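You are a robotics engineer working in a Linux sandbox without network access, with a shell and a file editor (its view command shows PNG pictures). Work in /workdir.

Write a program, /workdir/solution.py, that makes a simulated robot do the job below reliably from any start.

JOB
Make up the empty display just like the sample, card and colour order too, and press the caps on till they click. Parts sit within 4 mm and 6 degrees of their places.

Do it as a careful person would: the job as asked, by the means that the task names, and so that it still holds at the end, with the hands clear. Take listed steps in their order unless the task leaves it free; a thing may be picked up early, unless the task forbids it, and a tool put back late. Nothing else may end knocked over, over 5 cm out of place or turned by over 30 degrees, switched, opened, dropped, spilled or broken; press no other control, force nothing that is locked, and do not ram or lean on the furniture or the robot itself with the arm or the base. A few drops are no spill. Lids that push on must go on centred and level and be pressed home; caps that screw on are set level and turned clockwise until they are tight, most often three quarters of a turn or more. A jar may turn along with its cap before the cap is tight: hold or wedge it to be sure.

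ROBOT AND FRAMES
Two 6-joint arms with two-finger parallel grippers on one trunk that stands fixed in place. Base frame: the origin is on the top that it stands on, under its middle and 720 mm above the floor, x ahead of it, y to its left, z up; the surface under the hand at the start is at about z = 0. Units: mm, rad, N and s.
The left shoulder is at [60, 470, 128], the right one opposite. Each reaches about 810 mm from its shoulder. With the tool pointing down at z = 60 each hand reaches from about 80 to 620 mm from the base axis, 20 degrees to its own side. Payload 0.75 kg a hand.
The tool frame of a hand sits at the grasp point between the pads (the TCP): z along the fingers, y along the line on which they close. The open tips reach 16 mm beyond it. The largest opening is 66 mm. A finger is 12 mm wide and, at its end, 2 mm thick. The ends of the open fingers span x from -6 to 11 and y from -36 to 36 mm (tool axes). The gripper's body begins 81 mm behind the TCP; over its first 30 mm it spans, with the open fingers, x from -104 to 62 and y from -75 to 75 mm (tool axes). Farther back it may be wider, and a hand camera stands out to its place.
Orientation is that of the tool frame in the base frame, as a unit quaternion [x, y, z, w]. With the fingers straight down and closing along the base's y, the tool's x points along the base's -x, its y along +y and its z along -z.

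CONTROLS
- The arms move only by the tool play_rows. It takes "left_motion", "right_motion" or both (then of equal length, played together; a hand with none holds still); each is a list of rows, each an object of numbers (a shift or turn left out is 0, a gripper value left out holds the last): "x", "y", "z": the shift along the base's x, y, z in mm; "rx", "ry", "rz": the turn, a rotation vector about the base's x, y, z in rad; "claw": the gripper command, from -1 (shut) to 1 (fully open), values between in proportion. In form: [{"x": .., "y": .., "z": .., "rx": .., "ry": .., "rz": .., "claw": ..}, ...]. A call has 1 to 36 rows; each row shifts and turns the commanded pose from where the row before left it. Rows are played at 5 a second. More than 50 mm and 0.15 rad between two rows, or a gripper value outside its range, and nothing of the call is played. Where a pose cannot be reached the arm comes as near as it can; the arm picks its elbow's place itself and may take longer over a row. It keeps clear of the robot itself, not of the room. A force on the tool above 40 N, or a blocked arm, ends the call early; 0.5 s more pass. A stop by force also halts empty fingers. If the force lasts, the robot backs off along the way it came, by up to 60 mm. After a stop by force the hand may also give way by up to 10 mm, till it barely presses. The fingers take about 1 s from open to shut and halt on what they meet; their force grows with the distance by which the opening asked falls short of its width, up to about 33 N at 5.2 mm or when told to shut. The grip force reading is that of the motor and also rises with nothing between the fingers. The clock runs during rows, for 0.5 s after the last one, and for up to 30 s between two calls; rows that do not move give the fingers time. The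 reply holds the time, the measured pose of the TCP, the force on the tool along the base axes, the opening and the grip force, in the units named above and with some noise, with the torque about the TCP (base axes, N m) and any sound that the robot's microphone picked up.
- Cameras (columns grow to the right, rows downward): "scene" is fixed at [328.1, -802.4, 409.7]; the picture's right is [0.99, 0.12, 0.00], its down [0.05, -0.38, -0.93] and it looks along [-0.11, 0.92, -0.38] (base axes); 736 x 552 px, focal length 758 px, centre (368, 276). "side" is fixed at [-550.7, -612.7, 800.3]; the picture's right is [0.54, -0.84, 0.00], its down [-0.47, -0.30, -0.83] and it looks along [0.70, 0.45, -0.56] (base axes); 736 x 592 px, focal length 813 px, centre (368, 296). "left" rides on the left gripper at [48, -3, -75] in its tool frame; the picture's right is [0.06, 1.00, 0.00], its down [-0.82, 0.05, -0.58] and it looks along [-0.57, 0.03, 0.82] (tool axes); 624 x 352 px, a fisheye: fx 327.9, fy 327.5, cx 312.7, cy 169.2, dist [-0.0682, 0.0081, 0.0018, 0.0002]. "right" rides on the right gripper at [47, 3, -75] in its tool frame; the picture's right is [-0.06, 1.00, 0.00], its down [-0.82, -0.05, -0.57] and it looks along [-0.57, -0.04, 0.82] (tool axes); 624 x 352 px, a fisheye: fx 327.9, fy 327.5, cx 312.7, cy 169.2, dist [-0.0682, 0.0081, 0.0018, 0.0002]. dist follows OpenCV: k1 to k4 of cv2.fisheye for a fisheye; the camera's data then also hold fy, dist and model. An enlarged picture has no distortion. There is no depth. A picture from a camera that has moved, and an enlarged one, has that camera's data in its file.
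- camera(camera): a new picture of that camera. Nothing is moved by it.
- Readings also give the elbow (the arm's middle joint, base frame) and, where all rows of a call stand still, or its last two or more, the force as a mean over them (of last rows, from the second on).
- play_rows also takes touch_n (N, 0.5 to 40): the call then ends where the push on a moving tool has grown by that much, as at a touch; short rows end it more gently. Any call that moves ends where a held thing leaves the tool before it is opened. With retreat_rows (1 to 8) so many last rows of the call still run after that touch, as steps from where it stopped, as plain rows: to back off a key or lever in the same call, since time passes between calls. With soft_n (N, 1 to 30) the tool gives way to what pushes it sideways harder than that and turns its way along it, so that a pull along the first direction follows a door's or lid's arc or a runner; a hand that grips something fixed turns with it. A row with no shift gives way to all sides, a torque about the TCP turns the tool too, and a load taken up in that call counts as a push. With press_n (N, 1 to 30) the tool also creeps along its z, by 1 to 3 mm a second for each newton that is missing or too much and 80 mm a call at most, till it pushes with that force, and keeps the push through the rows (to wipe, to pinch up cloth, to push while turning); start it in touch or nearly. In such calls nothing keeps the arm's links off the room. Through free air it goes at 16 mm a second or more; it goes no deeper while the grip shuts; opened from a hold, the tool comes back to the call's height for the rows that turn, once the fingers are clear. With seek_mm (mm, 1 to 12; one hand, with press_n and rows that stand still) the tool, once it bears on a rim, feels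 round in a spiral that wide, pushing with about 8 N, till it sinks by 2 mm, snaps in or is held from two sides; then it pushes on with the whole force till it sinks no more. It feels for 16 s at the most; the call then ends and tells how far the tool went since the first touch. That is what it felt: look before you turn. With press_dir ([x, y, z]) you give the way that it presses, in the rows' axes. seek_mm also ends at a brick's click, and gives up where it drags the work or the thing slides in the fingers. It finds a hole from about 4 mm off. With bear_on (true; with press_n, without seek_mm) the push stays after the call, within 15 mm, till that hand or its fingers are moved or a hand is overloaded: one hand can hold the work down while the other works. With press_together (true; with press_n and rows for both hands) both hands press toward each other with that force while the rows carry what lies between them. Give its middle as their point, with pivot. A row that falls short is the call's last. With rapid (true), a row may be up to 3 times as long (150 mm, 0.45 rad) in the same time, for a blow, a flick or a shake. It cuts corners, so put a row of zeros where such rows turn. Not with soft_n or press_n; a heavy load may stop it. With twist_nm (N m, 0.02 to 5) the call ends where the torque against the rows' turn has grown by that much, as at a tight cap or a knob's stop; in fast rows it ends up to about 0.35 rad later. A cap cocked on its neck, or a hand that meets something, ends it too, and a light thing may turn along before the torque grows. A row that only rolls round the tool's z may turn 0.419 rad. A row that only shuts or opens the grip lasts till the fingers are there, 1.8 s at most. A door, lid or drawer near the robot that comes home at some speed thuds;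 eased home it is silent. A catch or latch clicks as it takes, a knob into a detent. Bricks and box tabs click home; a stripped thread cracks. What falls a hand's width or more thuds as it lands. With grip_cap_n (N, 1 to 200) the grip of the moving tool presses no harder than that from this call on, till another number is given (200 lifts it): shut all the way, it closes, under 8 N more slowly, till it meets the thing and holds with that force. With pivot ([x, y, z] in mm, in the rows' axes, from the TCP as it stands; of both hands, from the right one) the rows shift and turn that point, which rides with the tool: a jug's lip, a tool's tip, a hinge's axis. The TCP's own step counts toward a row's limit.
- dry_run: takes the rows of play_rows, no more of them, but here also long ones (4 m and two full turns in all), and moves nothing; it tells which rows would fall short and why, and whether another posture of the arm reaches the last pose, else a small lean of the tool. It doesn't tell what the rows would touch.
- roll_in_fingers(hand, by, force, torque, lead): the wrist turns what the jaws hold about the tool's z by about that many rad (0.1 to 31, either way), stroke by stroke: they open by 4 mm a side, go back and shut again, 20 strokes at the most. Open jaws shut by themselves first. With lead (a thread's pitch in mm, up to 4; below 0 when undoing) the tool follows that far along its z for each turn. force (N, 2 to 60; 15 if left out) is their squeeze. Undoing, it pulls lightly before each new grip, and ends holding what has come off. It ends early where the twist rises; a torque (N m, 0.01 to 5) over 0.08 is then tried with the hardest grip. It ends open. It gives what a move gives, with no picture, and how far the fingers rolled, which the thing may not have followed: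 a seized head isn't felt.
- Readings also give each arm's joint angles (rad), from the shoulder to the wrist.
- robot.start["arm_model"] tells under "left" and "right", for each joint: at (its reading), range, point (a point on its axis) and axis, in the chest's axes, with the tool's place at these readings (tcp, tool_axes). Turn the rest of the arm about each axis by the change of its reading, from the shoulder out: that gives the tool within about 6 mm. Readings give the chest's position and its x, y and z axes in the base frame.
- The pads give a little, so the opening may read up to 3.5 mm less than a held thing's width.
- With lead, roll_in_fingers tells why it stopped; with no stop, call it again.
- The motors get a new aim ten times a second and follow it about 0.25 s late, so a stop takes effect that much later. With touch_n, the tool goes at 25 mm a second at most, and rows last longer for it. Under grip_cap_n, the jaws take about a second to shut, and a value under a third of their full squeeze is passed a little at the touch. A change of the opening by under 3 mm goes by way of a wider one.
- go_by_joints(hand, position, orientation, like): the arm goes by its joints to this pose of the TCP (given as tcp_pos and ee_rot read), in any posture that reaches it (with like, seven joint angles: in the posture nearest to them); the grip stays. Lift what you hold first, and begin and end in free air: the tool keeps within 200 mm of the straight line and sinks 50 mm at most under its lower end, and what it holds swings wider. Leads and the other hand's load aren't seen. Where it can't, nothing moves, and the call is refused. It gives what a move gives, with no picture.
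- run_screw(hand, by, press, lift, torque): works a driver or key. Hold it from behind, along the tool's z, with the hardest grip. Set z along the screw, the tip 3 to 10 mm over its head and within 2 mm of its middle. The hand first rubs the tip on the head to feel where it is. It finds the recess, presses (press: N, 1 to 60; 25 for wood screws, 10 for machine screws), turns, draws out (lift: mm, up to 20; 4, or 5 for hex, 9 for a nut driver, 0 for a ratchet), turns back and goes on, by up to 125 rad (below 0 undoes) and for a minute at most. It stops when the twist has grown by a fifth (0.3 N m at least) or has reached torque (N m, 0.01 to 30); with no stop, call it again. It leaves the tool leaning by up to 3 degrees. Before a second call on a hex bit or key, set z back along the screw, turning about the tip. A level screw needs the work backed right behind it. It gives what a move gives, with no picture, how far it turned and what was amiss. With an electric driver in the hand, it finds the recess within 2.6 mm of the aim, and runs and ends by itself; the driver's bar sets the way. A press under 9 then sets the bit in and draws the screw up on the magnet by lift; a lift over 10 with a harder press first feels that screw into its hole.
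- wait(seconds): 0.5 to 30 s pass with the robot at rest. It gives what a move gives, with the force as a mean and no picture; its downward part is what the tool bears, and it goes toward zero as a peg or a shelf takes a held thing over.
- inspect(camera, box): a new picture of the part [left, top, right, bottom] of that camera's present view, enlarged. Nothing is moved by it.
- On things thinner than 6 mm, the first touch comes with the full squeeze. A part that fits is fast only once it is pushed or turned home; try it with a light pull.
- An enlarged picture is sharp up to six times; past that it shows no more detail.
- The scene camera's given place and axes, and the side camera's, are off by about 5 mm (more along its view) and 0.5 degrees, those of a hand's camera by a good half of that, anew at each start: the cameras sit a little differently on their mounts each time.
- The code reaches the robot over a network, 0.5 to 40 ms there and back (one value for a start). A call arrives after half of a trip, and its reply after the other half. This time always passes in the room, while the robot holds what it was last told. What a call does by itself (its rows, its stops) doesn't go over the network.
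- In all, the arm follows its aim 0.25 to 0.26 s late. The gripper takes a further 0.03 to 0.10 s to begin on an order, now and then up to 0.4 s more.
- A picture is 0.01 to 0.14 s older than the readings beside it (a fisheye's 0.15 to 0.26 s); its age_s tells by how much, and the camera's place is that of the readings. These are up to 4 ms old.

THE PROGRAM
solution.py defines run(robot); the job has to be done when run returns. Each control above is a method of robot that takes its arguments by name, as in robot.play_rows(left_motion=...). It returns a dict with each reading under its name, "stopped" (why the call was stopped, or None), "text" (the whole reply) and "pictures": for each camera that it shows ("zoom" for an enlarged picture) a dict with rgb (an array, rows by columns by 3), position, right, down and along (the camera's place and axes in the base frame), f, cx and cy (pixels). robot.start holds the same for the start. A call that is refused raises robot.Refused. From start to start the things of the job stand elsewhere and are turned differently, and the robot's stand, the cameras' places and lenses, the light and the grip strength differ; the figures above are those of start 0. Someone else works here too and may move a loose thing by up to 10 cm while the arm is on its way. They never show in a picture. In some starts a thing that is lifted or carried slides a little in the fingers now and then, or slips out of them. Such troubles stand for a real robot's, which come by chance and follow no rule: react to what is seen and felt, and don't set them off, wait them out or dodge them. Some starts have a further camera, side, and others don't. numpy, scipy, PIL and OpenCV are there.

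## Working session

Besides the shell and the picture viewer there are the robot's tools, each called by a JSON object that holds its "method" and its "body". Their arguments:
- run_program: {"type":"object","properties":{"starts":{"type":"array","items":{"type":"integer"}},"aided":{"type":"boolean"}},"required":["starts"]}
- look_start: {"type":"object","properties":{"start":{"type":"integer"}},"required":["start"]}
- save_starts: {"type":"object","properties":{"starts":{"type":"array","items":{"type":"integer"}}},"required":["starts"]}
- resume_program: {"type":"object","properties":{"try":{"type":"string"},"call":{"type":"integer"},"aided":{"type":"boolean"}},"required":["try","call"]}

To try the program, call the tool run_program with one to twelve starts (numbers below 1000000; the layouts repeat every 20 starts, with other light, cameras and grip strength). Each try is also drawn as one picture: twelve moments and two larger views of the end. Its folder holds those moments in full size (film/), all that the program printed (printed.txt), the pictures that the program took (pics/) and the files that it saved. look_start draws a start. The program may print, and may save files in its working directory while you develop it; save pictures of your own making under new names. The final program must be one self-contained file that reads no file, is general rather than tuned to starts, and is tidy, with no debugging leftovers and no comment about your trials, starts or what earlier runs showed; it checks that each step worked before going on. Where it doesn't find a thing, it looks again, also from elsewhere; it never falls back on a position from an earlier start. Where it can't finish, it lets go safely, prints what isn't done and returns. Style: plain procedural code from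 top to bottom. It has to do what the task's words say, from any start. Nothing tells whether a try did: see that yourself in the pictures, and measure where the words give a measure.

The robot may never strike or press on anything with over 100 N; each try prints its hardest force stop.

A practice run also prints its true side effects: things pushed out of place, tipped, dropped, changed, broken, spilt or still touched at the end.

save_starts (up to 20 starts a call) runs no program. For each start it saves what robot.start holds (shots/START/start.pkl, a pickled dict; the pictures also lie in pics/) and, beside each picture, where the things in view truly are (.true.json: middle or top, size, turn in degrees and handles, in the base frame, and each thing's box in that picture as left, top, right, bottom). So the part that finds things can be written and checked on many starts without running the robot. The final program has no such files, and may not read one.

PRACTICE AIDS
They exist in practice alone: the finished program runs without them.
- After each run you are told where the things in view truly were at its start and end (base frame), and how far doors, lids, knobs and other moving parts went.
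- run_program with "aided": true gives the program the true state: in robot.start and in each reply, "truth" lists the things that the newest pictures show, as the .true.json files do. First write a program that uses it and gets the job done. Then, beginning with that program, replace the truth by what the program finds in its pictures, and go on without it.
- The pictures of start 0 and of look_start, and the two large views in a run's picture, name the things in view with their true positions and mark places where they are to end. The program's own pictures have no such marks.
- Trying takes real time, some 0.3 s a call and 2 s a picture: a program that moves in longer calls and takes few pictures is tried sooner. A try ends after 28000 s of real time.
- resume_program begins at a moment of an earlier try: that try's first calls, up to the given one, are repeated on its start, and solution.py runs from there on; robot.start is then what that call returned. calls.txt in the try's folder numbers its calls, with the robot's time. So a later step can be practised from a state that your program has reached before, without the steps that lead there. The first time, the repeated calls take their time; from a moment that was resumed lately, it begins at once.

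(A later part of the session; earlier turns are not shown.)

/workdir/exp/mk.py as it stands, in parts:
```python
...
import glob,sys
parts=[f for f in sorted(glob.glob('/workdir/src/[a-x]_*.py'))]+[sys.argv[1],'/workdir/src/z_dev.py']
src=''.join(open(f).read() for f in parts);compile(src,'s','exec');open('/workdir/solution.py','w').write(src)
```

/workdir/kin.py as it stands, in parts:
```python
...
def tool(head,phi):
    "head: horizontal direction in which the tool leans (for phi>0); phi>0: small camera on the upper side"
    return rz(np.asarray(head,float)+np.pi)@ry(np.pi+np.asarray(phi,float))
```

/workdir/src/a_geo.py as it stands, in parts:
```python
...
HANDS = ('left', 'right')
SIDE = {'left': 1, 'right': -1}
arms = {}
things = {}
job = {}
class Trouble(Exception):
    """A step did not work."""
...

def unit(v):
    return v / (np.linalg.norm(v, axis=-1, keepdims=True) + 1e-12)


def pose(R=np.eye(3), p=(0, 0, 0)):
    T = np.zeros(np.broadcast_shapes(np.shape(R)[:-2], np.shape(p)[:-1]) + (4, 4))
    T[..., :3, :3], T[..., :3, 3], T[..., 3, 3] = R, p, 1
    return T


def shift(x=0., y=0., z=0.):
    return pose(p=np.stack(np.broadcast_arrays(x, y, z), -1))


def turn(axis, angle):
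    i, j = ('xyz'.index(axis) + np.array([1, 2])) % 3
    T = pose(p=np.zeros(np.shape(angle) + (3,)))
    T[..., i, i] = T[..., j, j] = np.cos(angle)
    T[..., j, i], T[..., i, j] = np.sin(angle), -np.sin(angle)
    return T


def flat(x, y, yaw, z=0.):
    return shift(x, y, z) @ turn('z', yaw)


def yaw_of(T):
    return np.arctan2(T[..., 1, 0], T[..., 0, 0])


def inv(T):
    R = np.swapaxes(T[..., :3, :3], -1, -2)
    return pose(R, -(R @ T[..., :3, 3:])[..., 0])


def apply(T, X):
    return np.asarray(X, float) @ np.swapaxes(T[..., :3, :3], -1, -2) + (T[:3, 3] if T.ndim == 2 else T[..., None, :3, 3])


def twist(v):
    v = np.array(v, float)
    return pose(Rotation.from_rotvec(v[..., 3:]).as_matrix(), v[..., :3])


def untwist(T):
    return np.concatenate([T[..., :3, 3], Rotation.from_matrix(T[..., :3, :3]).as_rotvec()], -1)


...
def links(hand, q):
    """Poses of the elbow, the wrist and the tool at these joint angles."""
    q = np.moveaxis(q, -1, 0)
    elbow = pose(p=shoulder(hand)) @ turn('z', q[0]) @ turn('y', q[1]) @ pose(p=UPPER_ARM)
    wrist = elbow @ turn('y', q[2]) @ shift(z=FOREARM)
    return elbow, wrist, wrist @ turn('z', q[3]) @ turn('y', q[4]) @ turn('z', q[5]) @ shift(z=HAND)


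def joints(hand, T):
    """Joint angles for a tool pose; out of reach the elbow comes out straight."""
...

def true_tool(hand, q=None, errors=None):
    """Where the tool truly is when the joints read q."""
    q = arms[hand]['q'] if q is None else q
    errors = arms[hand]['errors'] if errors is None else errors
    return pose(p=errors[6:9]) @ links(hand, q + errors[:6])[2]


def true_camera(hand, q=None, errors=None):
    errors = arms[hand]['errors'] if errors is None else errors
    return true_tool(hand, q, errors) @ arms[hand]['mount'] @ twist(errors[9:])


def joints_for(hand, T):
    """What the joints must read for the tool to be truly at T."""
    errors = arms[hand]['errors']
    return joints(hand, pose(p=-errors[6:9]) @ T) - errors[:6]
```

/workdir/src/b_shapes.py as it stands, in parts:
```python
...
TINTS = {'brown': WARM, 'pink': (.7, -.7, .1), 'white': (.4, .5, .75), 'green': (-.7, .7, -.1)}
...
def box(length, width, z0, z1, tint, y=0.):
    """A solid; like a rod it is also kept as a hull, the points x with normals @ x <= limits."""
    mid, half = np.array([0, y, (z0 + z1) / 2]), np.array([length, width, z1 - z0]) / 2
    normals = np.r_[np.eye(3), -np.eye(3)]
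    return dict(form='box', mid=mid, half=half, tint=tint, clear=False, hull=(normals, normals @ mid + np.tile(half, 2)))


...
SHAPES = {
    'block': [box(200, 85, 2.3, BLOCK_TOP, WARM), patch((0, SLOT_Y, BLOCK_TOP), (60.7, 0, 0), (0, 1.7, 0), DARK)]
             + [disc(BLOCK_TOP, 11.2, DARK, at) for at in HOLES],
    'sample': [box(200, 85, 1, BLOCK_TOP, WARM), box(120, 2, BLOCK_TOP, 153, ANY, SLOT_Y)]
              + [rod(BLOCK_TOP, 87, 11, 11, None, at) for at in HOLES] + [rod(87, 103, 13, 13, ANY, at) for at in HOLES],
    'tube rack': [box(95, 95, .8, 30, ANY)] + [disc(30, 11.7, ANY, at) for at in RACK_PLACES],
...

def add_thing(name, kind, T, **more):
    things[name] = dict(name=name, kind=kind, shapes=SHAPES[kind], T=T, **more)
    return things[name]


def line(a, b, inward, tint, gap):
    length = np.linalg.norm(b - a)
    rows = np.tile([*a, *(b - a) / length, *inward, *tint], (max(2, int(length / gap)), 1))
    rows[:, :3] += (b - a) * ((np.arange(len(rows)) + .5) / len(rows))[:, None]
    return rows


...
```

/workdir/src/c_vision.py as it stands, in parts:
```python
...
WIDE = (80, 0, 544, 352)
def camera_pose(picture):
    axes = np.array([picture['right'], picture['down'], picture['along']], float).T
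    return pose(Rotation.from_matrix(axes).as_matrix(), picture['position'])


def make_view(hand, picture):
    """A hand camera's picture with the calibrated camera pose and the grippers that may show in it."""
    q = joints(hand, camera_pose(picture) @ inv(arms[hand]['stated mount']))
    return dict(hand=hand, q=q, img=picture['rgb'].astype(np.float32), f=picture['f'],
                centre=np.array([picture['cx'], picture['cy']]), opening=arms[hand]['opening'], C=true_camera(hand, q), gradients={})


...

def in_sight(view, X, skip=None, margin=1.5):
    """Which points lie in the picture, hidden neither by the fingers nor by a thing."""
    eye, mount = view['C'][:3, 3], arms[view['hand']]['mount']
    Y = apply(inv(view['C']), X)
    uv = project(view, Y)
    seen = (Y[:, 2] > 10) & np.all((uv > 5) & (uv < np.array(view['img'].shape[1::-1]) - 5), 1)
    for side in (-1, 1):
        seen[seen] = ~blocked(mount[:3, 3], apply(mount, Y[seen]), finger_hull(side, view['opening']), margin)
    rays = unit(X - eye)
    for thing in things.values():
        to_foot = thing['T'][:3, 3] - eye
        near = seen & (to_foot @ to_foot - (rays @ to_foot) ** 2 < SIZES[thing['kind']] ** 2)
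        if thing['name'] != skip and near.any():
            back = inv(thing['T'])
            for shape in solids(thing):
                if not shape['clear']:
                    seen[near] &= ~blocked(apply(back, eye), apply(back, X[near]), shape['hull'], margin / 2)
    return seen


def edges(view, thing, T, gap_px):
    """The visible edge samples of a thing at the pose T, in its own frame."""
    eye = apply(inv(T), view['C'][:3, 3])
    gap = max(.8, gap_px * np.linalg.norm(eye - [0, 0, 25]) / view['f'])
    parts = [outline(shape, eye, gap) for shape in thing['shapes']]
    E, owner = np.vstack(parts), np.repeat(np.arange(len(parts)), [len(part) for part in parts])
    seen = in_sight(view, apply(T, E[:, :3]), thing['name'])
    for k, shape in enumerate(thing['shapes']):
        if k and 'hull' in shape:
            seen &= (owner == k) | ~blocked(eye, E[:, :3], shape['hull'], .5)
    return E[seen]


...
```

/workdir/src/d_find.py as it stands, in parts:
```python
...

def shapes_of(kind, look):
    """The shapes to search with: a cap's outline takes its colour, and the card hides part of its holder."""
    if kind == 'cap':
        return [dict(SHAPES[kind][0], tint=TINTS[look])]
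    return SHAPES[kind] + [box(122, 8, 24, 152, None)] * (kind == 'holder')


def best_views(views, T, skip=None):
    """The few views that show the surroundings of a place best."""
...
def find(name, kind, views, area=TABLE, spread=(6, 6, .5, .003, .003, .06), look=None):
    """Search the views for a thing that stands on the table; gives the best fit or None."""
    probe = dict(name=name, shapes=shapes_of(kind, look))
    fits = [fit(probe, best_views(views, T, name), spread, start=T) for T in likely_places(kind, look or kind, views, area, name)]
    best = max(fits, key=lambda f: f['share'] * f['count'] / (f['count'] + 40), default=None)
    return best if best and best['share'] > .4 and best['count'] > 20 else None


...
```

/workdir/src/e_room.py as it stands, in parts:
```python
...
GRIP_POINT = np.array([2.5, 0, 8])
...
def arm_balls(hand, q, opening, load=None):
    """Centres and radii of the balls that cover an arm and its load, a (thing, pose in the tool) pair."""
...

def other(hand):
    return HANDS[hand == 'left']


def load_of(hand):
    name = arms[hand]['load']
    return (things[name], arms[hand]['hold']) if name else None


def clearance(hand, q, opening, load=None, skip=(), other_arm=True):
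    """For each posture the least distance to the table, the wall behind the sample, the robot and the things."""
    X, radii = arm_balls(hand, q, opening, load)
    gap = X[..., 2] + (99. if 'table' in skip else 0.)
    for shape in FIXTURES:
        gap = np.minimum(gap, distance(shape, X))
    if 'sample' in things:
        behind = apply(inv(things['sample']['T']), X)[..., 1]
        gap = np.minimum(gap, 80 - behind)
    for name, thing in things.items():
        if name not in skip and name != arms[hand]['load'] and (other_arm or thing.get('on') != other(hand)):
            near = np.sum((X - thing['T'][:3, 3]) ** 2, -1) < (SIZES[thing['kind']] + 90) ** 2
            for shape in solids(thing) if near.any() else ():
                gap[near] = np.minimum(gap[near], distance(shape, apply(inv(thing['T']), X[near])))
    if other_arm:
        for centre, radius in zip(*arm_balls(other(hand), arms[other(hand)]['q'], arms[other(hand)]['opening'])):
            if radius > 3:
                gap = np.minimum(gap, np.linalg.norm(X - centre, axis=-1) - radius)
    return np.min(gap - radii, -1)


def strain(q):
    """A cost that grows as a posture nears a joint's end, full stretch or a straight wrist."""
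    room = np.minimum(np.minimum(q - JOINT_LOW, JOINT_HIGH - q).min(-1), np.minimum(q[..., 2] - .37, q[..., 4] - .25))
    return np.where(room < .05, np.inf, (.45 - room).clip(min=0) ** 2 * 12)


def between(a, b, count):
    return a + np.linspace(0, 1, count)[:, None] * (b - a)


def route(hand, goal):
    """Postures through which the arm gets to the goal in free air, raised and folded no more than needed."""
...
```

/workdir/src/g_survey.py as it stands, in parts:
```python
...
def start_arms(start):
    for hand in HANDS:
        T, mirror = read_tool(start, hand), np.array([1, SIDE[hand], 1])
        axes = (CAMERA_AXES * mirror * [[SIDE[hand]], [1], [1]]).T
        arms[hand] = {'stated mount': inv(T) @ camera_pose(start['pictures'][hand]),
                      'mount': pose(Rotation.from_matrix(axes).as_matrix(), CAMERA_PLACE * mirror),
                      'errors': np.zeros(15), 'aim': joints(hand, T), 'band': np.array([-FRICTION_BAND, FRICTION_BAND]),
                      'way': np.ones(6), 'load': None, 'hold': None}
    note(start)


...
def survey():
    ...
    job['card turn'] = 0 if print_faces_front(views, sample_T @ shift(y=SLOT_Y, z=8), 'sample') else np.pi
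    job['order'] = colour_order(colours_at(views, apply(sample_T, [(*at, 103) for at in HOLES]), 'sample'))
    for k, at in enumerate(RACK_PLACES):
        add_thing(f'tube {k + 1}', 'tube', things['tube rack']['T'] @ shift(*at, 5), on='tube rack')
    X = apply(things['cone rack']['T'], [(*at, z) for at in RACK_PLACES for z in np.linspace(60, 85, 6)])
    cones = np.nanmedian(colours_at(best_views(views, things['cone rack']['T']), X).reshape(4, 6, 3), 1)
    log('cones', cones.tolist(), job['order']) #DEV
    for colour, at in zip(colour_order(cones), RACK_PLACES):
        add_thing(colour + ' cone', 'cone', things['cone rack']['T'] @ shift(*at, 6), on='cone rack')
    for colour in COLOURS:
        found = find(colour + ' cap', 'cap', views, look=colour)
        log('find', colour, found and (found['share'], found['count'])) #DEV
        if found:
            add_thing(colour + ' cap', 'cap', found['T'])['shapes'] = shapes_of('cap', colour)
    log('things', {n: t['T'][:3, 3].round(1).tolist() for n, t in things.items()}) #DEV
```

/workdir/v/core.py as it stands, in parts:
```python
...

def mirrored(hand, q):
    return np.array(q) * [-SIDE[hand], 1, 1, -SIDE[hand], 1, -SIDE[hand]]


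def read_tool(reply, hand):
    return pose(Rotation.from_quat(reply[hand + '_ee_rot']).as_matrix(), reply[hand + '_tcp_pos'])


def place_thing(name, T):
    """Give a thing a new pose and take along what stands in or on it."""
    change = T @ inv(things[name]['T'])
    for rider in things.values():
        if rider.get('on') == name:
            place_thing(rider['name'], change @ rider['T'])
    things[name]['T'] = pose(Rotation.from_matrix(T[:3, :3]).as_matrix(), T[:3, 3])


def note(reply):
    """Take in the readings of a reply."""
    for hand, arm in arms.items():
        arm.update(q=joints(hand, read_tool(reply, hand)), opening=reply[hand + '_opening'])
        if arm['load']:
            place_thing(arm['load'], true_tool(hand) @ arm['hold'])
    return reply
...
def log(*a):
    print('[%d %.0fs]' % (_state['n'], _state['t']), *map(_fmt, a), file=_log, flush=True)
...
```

```bash
cd /workdir
cp -r src src_old1
python3 - <<'E'
import re
p='/workdir/src/'
def sub(f,a,b):
    s=open(p+f).read();assert s.count(a)==1,(f,a,s.count(a));open(p+f,'w').write(s.replace(a,b))
sub('a_geo.py','''def true_tool(hand''','''def mirrored(hand, q):
    """The left arm's posture that mirrors one of the right arm's; its readings count the same way."""
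    return np.array(q) * [-SIDE[hand], 1, 1, -SIDE[hand], 1, -SIDE[hand]]


def tool_motion(hand, q):
    """How the tool shifts and turns with each joint: 6 joints x 6."""
    T, moved = links(hand, q)[2], links(hand, q + 1e-5 * np.eye(6))[2]
    return np.c_[moved[:, :3, 3] - T[:3, 3], untwist(moved @ inv(T))[:, 3:]] / 1e-5


def fused(hand, q, T):
    """Joint angles that agree both with coarse joint readings and with a reading of the tool's pose."""
    read, weights = links(hand, q)[2], 1 / np.repeat([.12, .0014], 3)
    miss = np.r_[T[:3, 3] - read[:3, 3], untwist(T @ inv(read))[3:]] * weights
    J = tool_motion(hand, q) * weights
    return q + np.linalg.solve(J @ J.T + np.eye(6) / .0007 ** 2, J @ miss)


def true_tool(hand''')
sub('a_geo.py','''def inv(T):''','''def levelled(T):
    return flat(T[0, 3], T[1, 3], yaw_of(T), T[2, 3])


def inv(T):''')
sub('a_geo.py','''def unit(v):''','''def other(hand):
    return HANDS[hand == 'left']


def unit(v):''')
sub('e_room.py','''def other(hand):
    return HANDS[hand == 'left']


''','')
sub('b_shapes.py','''def line(a''','''def place_thing(name, T):
    """Give a thing a new pose and take along what stands in or on it."""
    change = T @ inv(things[name]['T'])
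    for rider in things.values():
        if rider['on'] == name:
            place_thing(rider['name'], change @ rider['T'])
    things[name]['T'] = pose(Rotation.from_matrix(T[:3, :3]).as_matrix(), T[:3, 3])


def family(name):
    """A thing and all that stands in or on it."""
    return [name] + [member for rider in things.values() if rider['on'] == name for member in family(rider['name'])]


def line(a''')
sub('b_shapes.py','''def add_thing(name, kind, T, **more):
    things[name] = dict(name=name, kind=kind, shapes=SHAPES[kind], T=T, **more)
    return things[name]
''','''def shapes_of(kind, colour=None):
    """The shapes of a thing; the outline of a cone or cap takes its colour."""
    return [dict(SHAPES[kind][0], tint=TINTS[colour])] if colour else SHAPES[kind]


def add_thing(name, kind, T, on=None, colour=None):
    things[name] = dict(name=name, kind=kind, shapes=shapes_of(kind, colour), T=T, on=on, colour=colour)
    return things[name]
''')
sub('c_vision.py','''    q = joints(hand, camera_pose(picture) @ inv(arms[hand]['stated mount']))
    return dict(hand=hand, q=q, img=picture['rgb'].astype(np.float32), f=picture['f'],
                centre=np.array([picture['cx'], picture['cy']]), opening=arms[hand]['opening'], C=true_camera(hand, q), gradients={})
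''','''    q = fused(hand, arms[hand]['q'], camera_pose(picture) @ inv(arms[hand]['stated mount']))
    return dict(hand=hand, q=q, C=true_camera(hand, q), img=picture['rgb'].astype(np.float32), gradients={}, f=picture['f'],
                centre=np.array([picture['cx'], picture['cy']]), opening=arms[hand]['opening'], arm=present_balls(other(hand)))
''')
sub('c_vision.py','''def in_sight(view, X, skip=None, margin=1.5):
    """Which points lie in the picture, hidden neither by the fingers nor by a thing."""''','''def in_sight(view, X, skip=None, margin=1.5, through_tubes=True):
    """Which points lie in the picture, hidden neither by the camera's own fingers nor by a thing."""''')
sub('c_vision.py',"if not shape['clear']:","if not (shape['clear'] and through_tubes):")
sub('c_vision.py','''def edges(view''','''def past_arm(view, X):
    """Which points the other arm does not hide."""
    (centres, radii), eye = view['arm'], view['C'][:3, 3]
    rays = X - eye
    reach = ((centres - eye) @ rays.T / np.sum(rays ** 2, 1)).clip(0, 1)
    return np.all(np.linalg.norm(eye + reach[..., None] * rays - centres[:, None], axis=2) > radii[:, None], 0)


def edges(view''')
sub('c_vision.py',"seen = in_sight(view, apply(T, E[:, :3]), thing['name'])","seen = in_sight(view, apply(T, E[:, :3]), thing['name']) & past_arm(view, apply(T, E[:, :3]))")
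sub('d_find.py','''def shapes_of(kind, look):
    """The shapes to search with: a cap's outline takes its colour, and the card hides part of its holder."""
    if kind == 'cap':
        return [dict(SHAPES[kind][0], tint=TINTS[look])]
    return SHAPES[kind] + [box(122, 8, 24, 152, None)] * (kind == 'holder')


''','')
sub('d_find.py',"probe = dict(name=name, shapes=shapes_of(kind, look))","hidden_by_card = [box(122, 8, 24, 152, None)] if kind == 'holder' else []\n    probe = dict(name=name, shapes=shapes_of(kind, look) + hidden_by_card)")
sub('e_room.py','''def load_of(hand):''','''def present_balls(hand):
    return arm_balls(hand, arms[hand]['q'], arms[hand]['opening'])


def load_of(hand):''')
sub('e_room.py',"(other_arm or thing.get('on') != other(hand))","(other_arm or thing['on'] != other(hand))")
sub('e_room.py','''    if other_arm:
        for centre, radius in zip(*arm_balls(other(hand), arms[other(hand)]['q'], arms[other(hand)]['opening'])):
            if radius > 3:
                gap = np.minimum(gap, np.linalg.norm(X - centre, axis=-1) - radius)
    return np.min(gap - radii, -1)
''','''    gap = np.min(gap - radii, -1)
    return np.minimum(gap, balls_apart((X, radii), present_balls(other(hand)))) if other_arm else gap
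''')
sub('e_room.py','''def clearance(hand''','''def balls_apart(these, those):
    """The least gap between two sets of balls; the first may come in many postures."""
    (X, radii), (Y, others) = these, those
    squares = np.sum(X ** 2, -1)[..., None] - 2 * X @ Y.T + np.sum(Y ** 2, -1)
    return np.min(np.sqrt(abs(squares)) - radii[:, None] - others, (-1, -2))


def clearance(hand''')
sub('g_survey.py','''                      'errors': np.zeros(15), 'aim': joints(hand, T), 'band': np.array([-FRICTION_BAND, FRICTION_BAND]),
                      'way': np.ones(6), 'load': None, 'hold': None}''','''                      'errors': np.zeros(15), 'aim': joints(hand, T), 'aim known': False, 'sag': np.zeros(6),
                      'band': FRICTION_BAND.copy(), 'way': 1, 'load': None, 'hold': None}''')
sub('g_survey.py',"things['cone rack']['T'] @ shift(*at, 6), on='cone rack')","things['cone rack']['T'] @ shift(*at, 6), 'cone rack', colour)")
sub('g_survey.py',"add_thing(colour + ' cap', 'cap', found['T'])['shapes'] = shapes_of('cap', colour)","add_thing(colour + ' cap', 'cap', found['T'], colour=colour)")
E
cat > src/f_move.py <<'E'
# ---------------------------------------------------------------- moving

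# A joint comes to rest short of its aim: by its sag, and by its friction band against the way it moved.
FRICTION_BAND = np.array([.0025, .019, .003, .0015, .002, .0015])
LEAST_MOVE = np.array([.0005, .002, .002, .002, .002, .002])
SHOULDER = np.array([0, 1., 0, 0, 0, 0])
# Postures of the right arm; those of the left are their mirror images.
PARK = (-.15, -.5, 1.7, 0, 1.85, -.15)
WALL_VIEW = (.45, -.6, 1.95, 0, .95, 0)
SURVEY = ((1.34, -.07, 1.45, -.72, 1.59, -1.83), (1.36, .42, .72, -.84, 1.82, -1.93), (1.04, .03, 1.13, -.32, 1.57, -2.51),
          (1.16, .25, .93, .22, 1.53, 2.69), (.16, -.07, 1.36, .8, 1.98, 1.54), (.04, -.44, 1.84, .79, 1.33, 2.02),
          (.06, -.81, 1.93, .71, 1.53, 2.24))


def read_tool(reply, hand):
    return pose(Rotation.from_quat(reply[hand + '_ee_rot']).as_matrix(), reply[hand + '_tcp_pos'])


def note(reply):
    """Take in the readings and the sounds of a reply."""
    for hand, arm in arms.items():
        read = mirrored(hand, np.delete(reply[hand + '_joint angles'], 2))
        arm.update(q=fused(hand, read, read_tool(reply, hand)), opening=reply[hand + '_opening'])
        if arm['load']:
            place_thing(arm['load'], true_tool(hand) @ arm['hold'])
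    job['heard'] += ' '.join(line for line in reply['text'].splitlines() if line.startswith('heard'))
    return reply


def play(hand, aims, opening=None, **options):
    """Play rows that lead the commanded posture through these aims."""
    arm = arms[hand]
    for first in range(0, len(aims), 36):
        T = links(hand, np.array([arm['aim'], *aims[first:first + 36]]))[2]
        steps = np.c_[np.diff(T[:, :3, 3], axis=0), untwist(T[1:] @ inv(T[:-1]))[:, 3:]]
        rows = [dict(zip(('x', 'y', 'z', 'rx', 'ry', 'rz'), step.tolist())) for step in steps]
        if opening is not None:
            rows[0]['claw'] = float(np.clip(opening / 33 - 1, -1, 1))
        reply = note(job['robot'].play_rows(**{hand + '_motion': rows}, **options))
        arm['aim'] = np.array(aims[first:first + 36][-1])
        if reply['stopped'] or 'out of reach' in reply['text']:
            arm['aim known'] = False
        if reply['stopped']:
            arm['aim'] = arm['q'] + arm['sag']
            raise Trouble(f"the {hand} arm was stopped: {reply['stopped']}")


def in_rows(hand, postures, step):
    """Aims along straight joint moves through the postures, at most step mm apart and eased at both ends."""
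    q = np.vstack([between(a, b, 60) for a, b in zip([arms[hand]['aim'], *postures], postures)])
    T = links(hand, q)[2]
    change = untwist(inv(T[:-1]) @ T[1:])
    way = np.r_[0, np.cumsum(np.maximum(np.linalg.norm(change[:, :3], axis=1), np.linalg.norm(change[:, 3:], axis=1) * 300) + 1e-9)]
    pace = np.ones(int(way[-1] / step) + 2)
    pace[[0, -1]] = .5
    return np.array([np.interp(np.cumsum(pace) / pace.sum() * way[-1], way, joint) for joint in q.T]).T


def learn_friction(hand, before, gain):
    """Correct sag and band by how far the joints came to rest from where they were expected."""
    arm = arms[hand]
    middle = arm['aim'] - arm['sag']
    expected = np.clip(before, middle - arm['band'], middle + arm['band'])
    surprise, way = gain * (expected - arm['q']), np.sign(expected[1] - before[1])
    arm['sag'] = arm['sag'] + surprise
    if way == -arm['way'] and gain < 1:
        wider = np.clip(arm['band'][1] + way * surprise[1] / 2, .01, .03) - arm['band'][1]
        arm['band'][1] += wider
        arm['sag'][1] -= way * wider
    arm['way'] = way or arm['way']


def travel(hand, goal, opening=None):
    """Take the arm to a posture through free air; the other arm makes way if it is free to."""
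    arm = arms[hand]
    straight = arm_balls(hand, between(arm['q'], goal, 15), 66, load_of(hand))
    if not arms[other(hand)]['load'] and balls_apart(straight, present_balls(other(hand))).min() < 60 and not parked(other(hand)):
        postures = route(other(hand), mirrored(other(hand), PARK))
        play(other(hand), in_rows(other(hand), postures, 42))
    aims = in_rows(hand, [q + arm['sag'] for q in route(hand, goal)], 28 if arm['load'] else 42)
    play(hand, [*aims, aims[-1]], opening)
    if not arm['aim known']:
        T = links(hand, arm['aim'])[2]
        note(job['robot'].go_by_joints(hand=hand, position=T[:3, 3].tolist(), orientation=Rotation.from_matrix(T[:3, :3]).as_quat().tolist(),
                                       like=np.insert(mirrored(hand, arm['aim']), 2, 0).tolist()))
        arm['aim known'] = True
        return learn_friction(hand, arm['q'], 1)
    last = aims[-1] - aims[max(0, len(aims) - 4)]
    learn_friction(hand, arm['q'] - np.sign(last) * (abs(last) > 2.5 * FRICTION_BAND), 1)


def nudge(hand, T, learn=True):
    """One short, straight move of the tool to T, with each joint aimed past its friction."""
    arm = arms[hand]
    before, goal = arm['q'], joints_for(hand, T)
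    if abs(goal - before).max() > .6:
        raise Trouble(f'the {hand} wrist cannot follow this move')
    lead = arm['sag'] + np.sign(goal - before) * (abs(goal - before) > LEAST_MOVE) * arm['band']
    count = int(max(np.linalg.norm(T[:3, 3] - true_tool(hand)[:3, 3]) / 7, abs(goal - before).sum() / .12)) + 1
    aims = between(before, goal, count + 1)[1:] + lead
    lead_in = in_rows(hand, aims[:1], 30)
    play(hand, [*lead_in, *aims[1:], aims[-1]])
    if learn:
        learn_friction(hand, before, .55)


def glide(hand, T, step=22., learn=True):
    """Move the tool to T along a straight line, correcting after each step."""
    start = true_tool(hand)
    whole = untwist(inv(start) @ T)
    count = int(max(np.linalg.norm(whole[:3]), np.linalg.norm(whole[3:]) * 150) / step) + 1
    for k in range(1, count + 1):
        nudge(hand, start @ twist(whole * k / count), learn)


def settle(hand, T, point=GRIP_POINT, sideways=1., upright=1.5, tries=5):
    """Move to T and correct until this point of the tool is that near to its place."""
    for _ in range(tries):
        miss = apply(true_tool(hand), point) - apply(T, point)
        if np.hypot(*miss[:2]) < sideways and abs(miss[2]) < upright and np.linalg.norm(untwist(inv(T) @ true_tool(hand))[3:]) < .012:
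            break
        glide(hand, T)
    log('settle', hand, _, apply(true_tool(hand), point) - apply(T, point), untwist(true_tool(hand) @ inv(T))[3:] * 57.3) #DEV


def rise(hand, height, step=22., learn=True):
    """Go straight up, as far as the arm reaches."""
    tools = shift(z=np.linspace(height, 0, 10)) @ true_tool(hand)
    able = np.flatnonzero(joints_for(hand, tools)[:, 2] > .33)
    if len(able):
        glide(hand, tools[able[0]], step, learn)


def set_opening(hand, opening, rows=3, **options):
    play(hand, [arms[hand]['aim']] * rows, opening, **options)


def parked(hand):
    return abs(arms[hand]['q'] - mirrored(hand, PARK)).max() < .1


def park(hand):
    if not parked(hand):
        travel(hand, mirrored(hand, PARK))


# ---------------------------------------------------------------- looking

# The line of sight that passes between the fingertips, as a frame in the tool.
SIGHT = shift(47.6, 0, -75.2) @ turn('y', -.52)


def look(hand, box=WIDE):
    return make_view(hand, job['robot'].inspect(camera=hand, box=[int(v) for v in box])['pictures']['zoom'])


def look_at(hand, point, width):
    """An enlarged picture that shows so much of the surroundings of a point."""
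    Y, size = apply(inv(true_camera(hand)), point), np.array([624, 352])
    half = np.clip(165 * width / np.linalg.norm(Y), 45, 175)
    middle = np.clip(size / 2 + 320 * np.arccos(unit(Y)[2]) * unit(Y[:2]), half, size - half)
    return look(hand, [*middle - half, *middle + half])


def watch(hand, X, skip=None, along=None, elevations=(25, 38, 50)):
    """Put this hand's camera where it sees the points X well, if it can along a given level direction."""
    arm, point = arms[hand], np.mean(X, 0)
    azimuth, elevation, away, roll = (a.ravel() for a in np.meshgrid(
        np.radians(np.arange(0, 360, 15.)), np.radians(elevations), (300., 380., 470.), np.radians(np.arange(0, 360, 45.))))
    tools = pose(p=point) @ turn('z', azimuth) @ turn('y', 1.5 * np.pi - elevation) @ shift(z=-away) @ turn('z', roll) @ inv(SIGHT)
    q = np.vstack([arm['q'], joints_for(hand, tools)])
    sights = true_tool(hand, q) @ SIGHT
    to_point = point - sights[:, :3, 3]
    cost = strain(q) + np.linalg.norm(to_point, axis=1) / 400 + .1 * abs(q - arm['q']).sum(1) + .25 * np.minimum(np.arange(len(q)), 1)
    cost[np.sum(unit(to_point) * sights[:, :3, 2], 1) < .985] = np.inf
    if along is not None:
        cost += np.cross(unit(to_point * [1, 1, 0]), unit(along * [1, 1, 0]))[:, 2] ** 2
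    order = np.argsort(cost)[:min(300, np.isfinite(cost).sum())]
    if len(order):
        order = order[(clearance(hand, q[order], 66) > 35)
                      & (balls_apart(arm_balls(hand, q[order], 66), present_balls(other(hand))) > 70)][:60]
    for k in order:
        view = dict(hand=hand, C=true_camera(hand, q[k]), img=np.empty((352, 624, 0)), f=330., centre=np.array([312., 170.]),
                    opening=66., arm=present_balls(other(hand)))
        cost[k] += 3 * np.mean(~(in_sight(view, X, skip, 3, through_tubes=False) & past_arm(view, X)))
    for k in order[np.argsort(cost[order])][:5]:
        if k and can_travel(hand, q[k]):
            log('watch', hand, cost[k], np.degrees([azimuth[k - 1], elevation[k - 1], roll[k - 1]]), away[k - 1]) #DEV
            return travel(hand, q[k], 66)
        if not k:
            return set_opening(hand, 66) if arm['opening'] < 60 else None


E
sed -n '/^def route/,$p' src/e_room.py | tail -5
```

```text
    if best[0] > 14:
        raise Trouble(f'no free way for the {hand} arm')
    return best[1]
```

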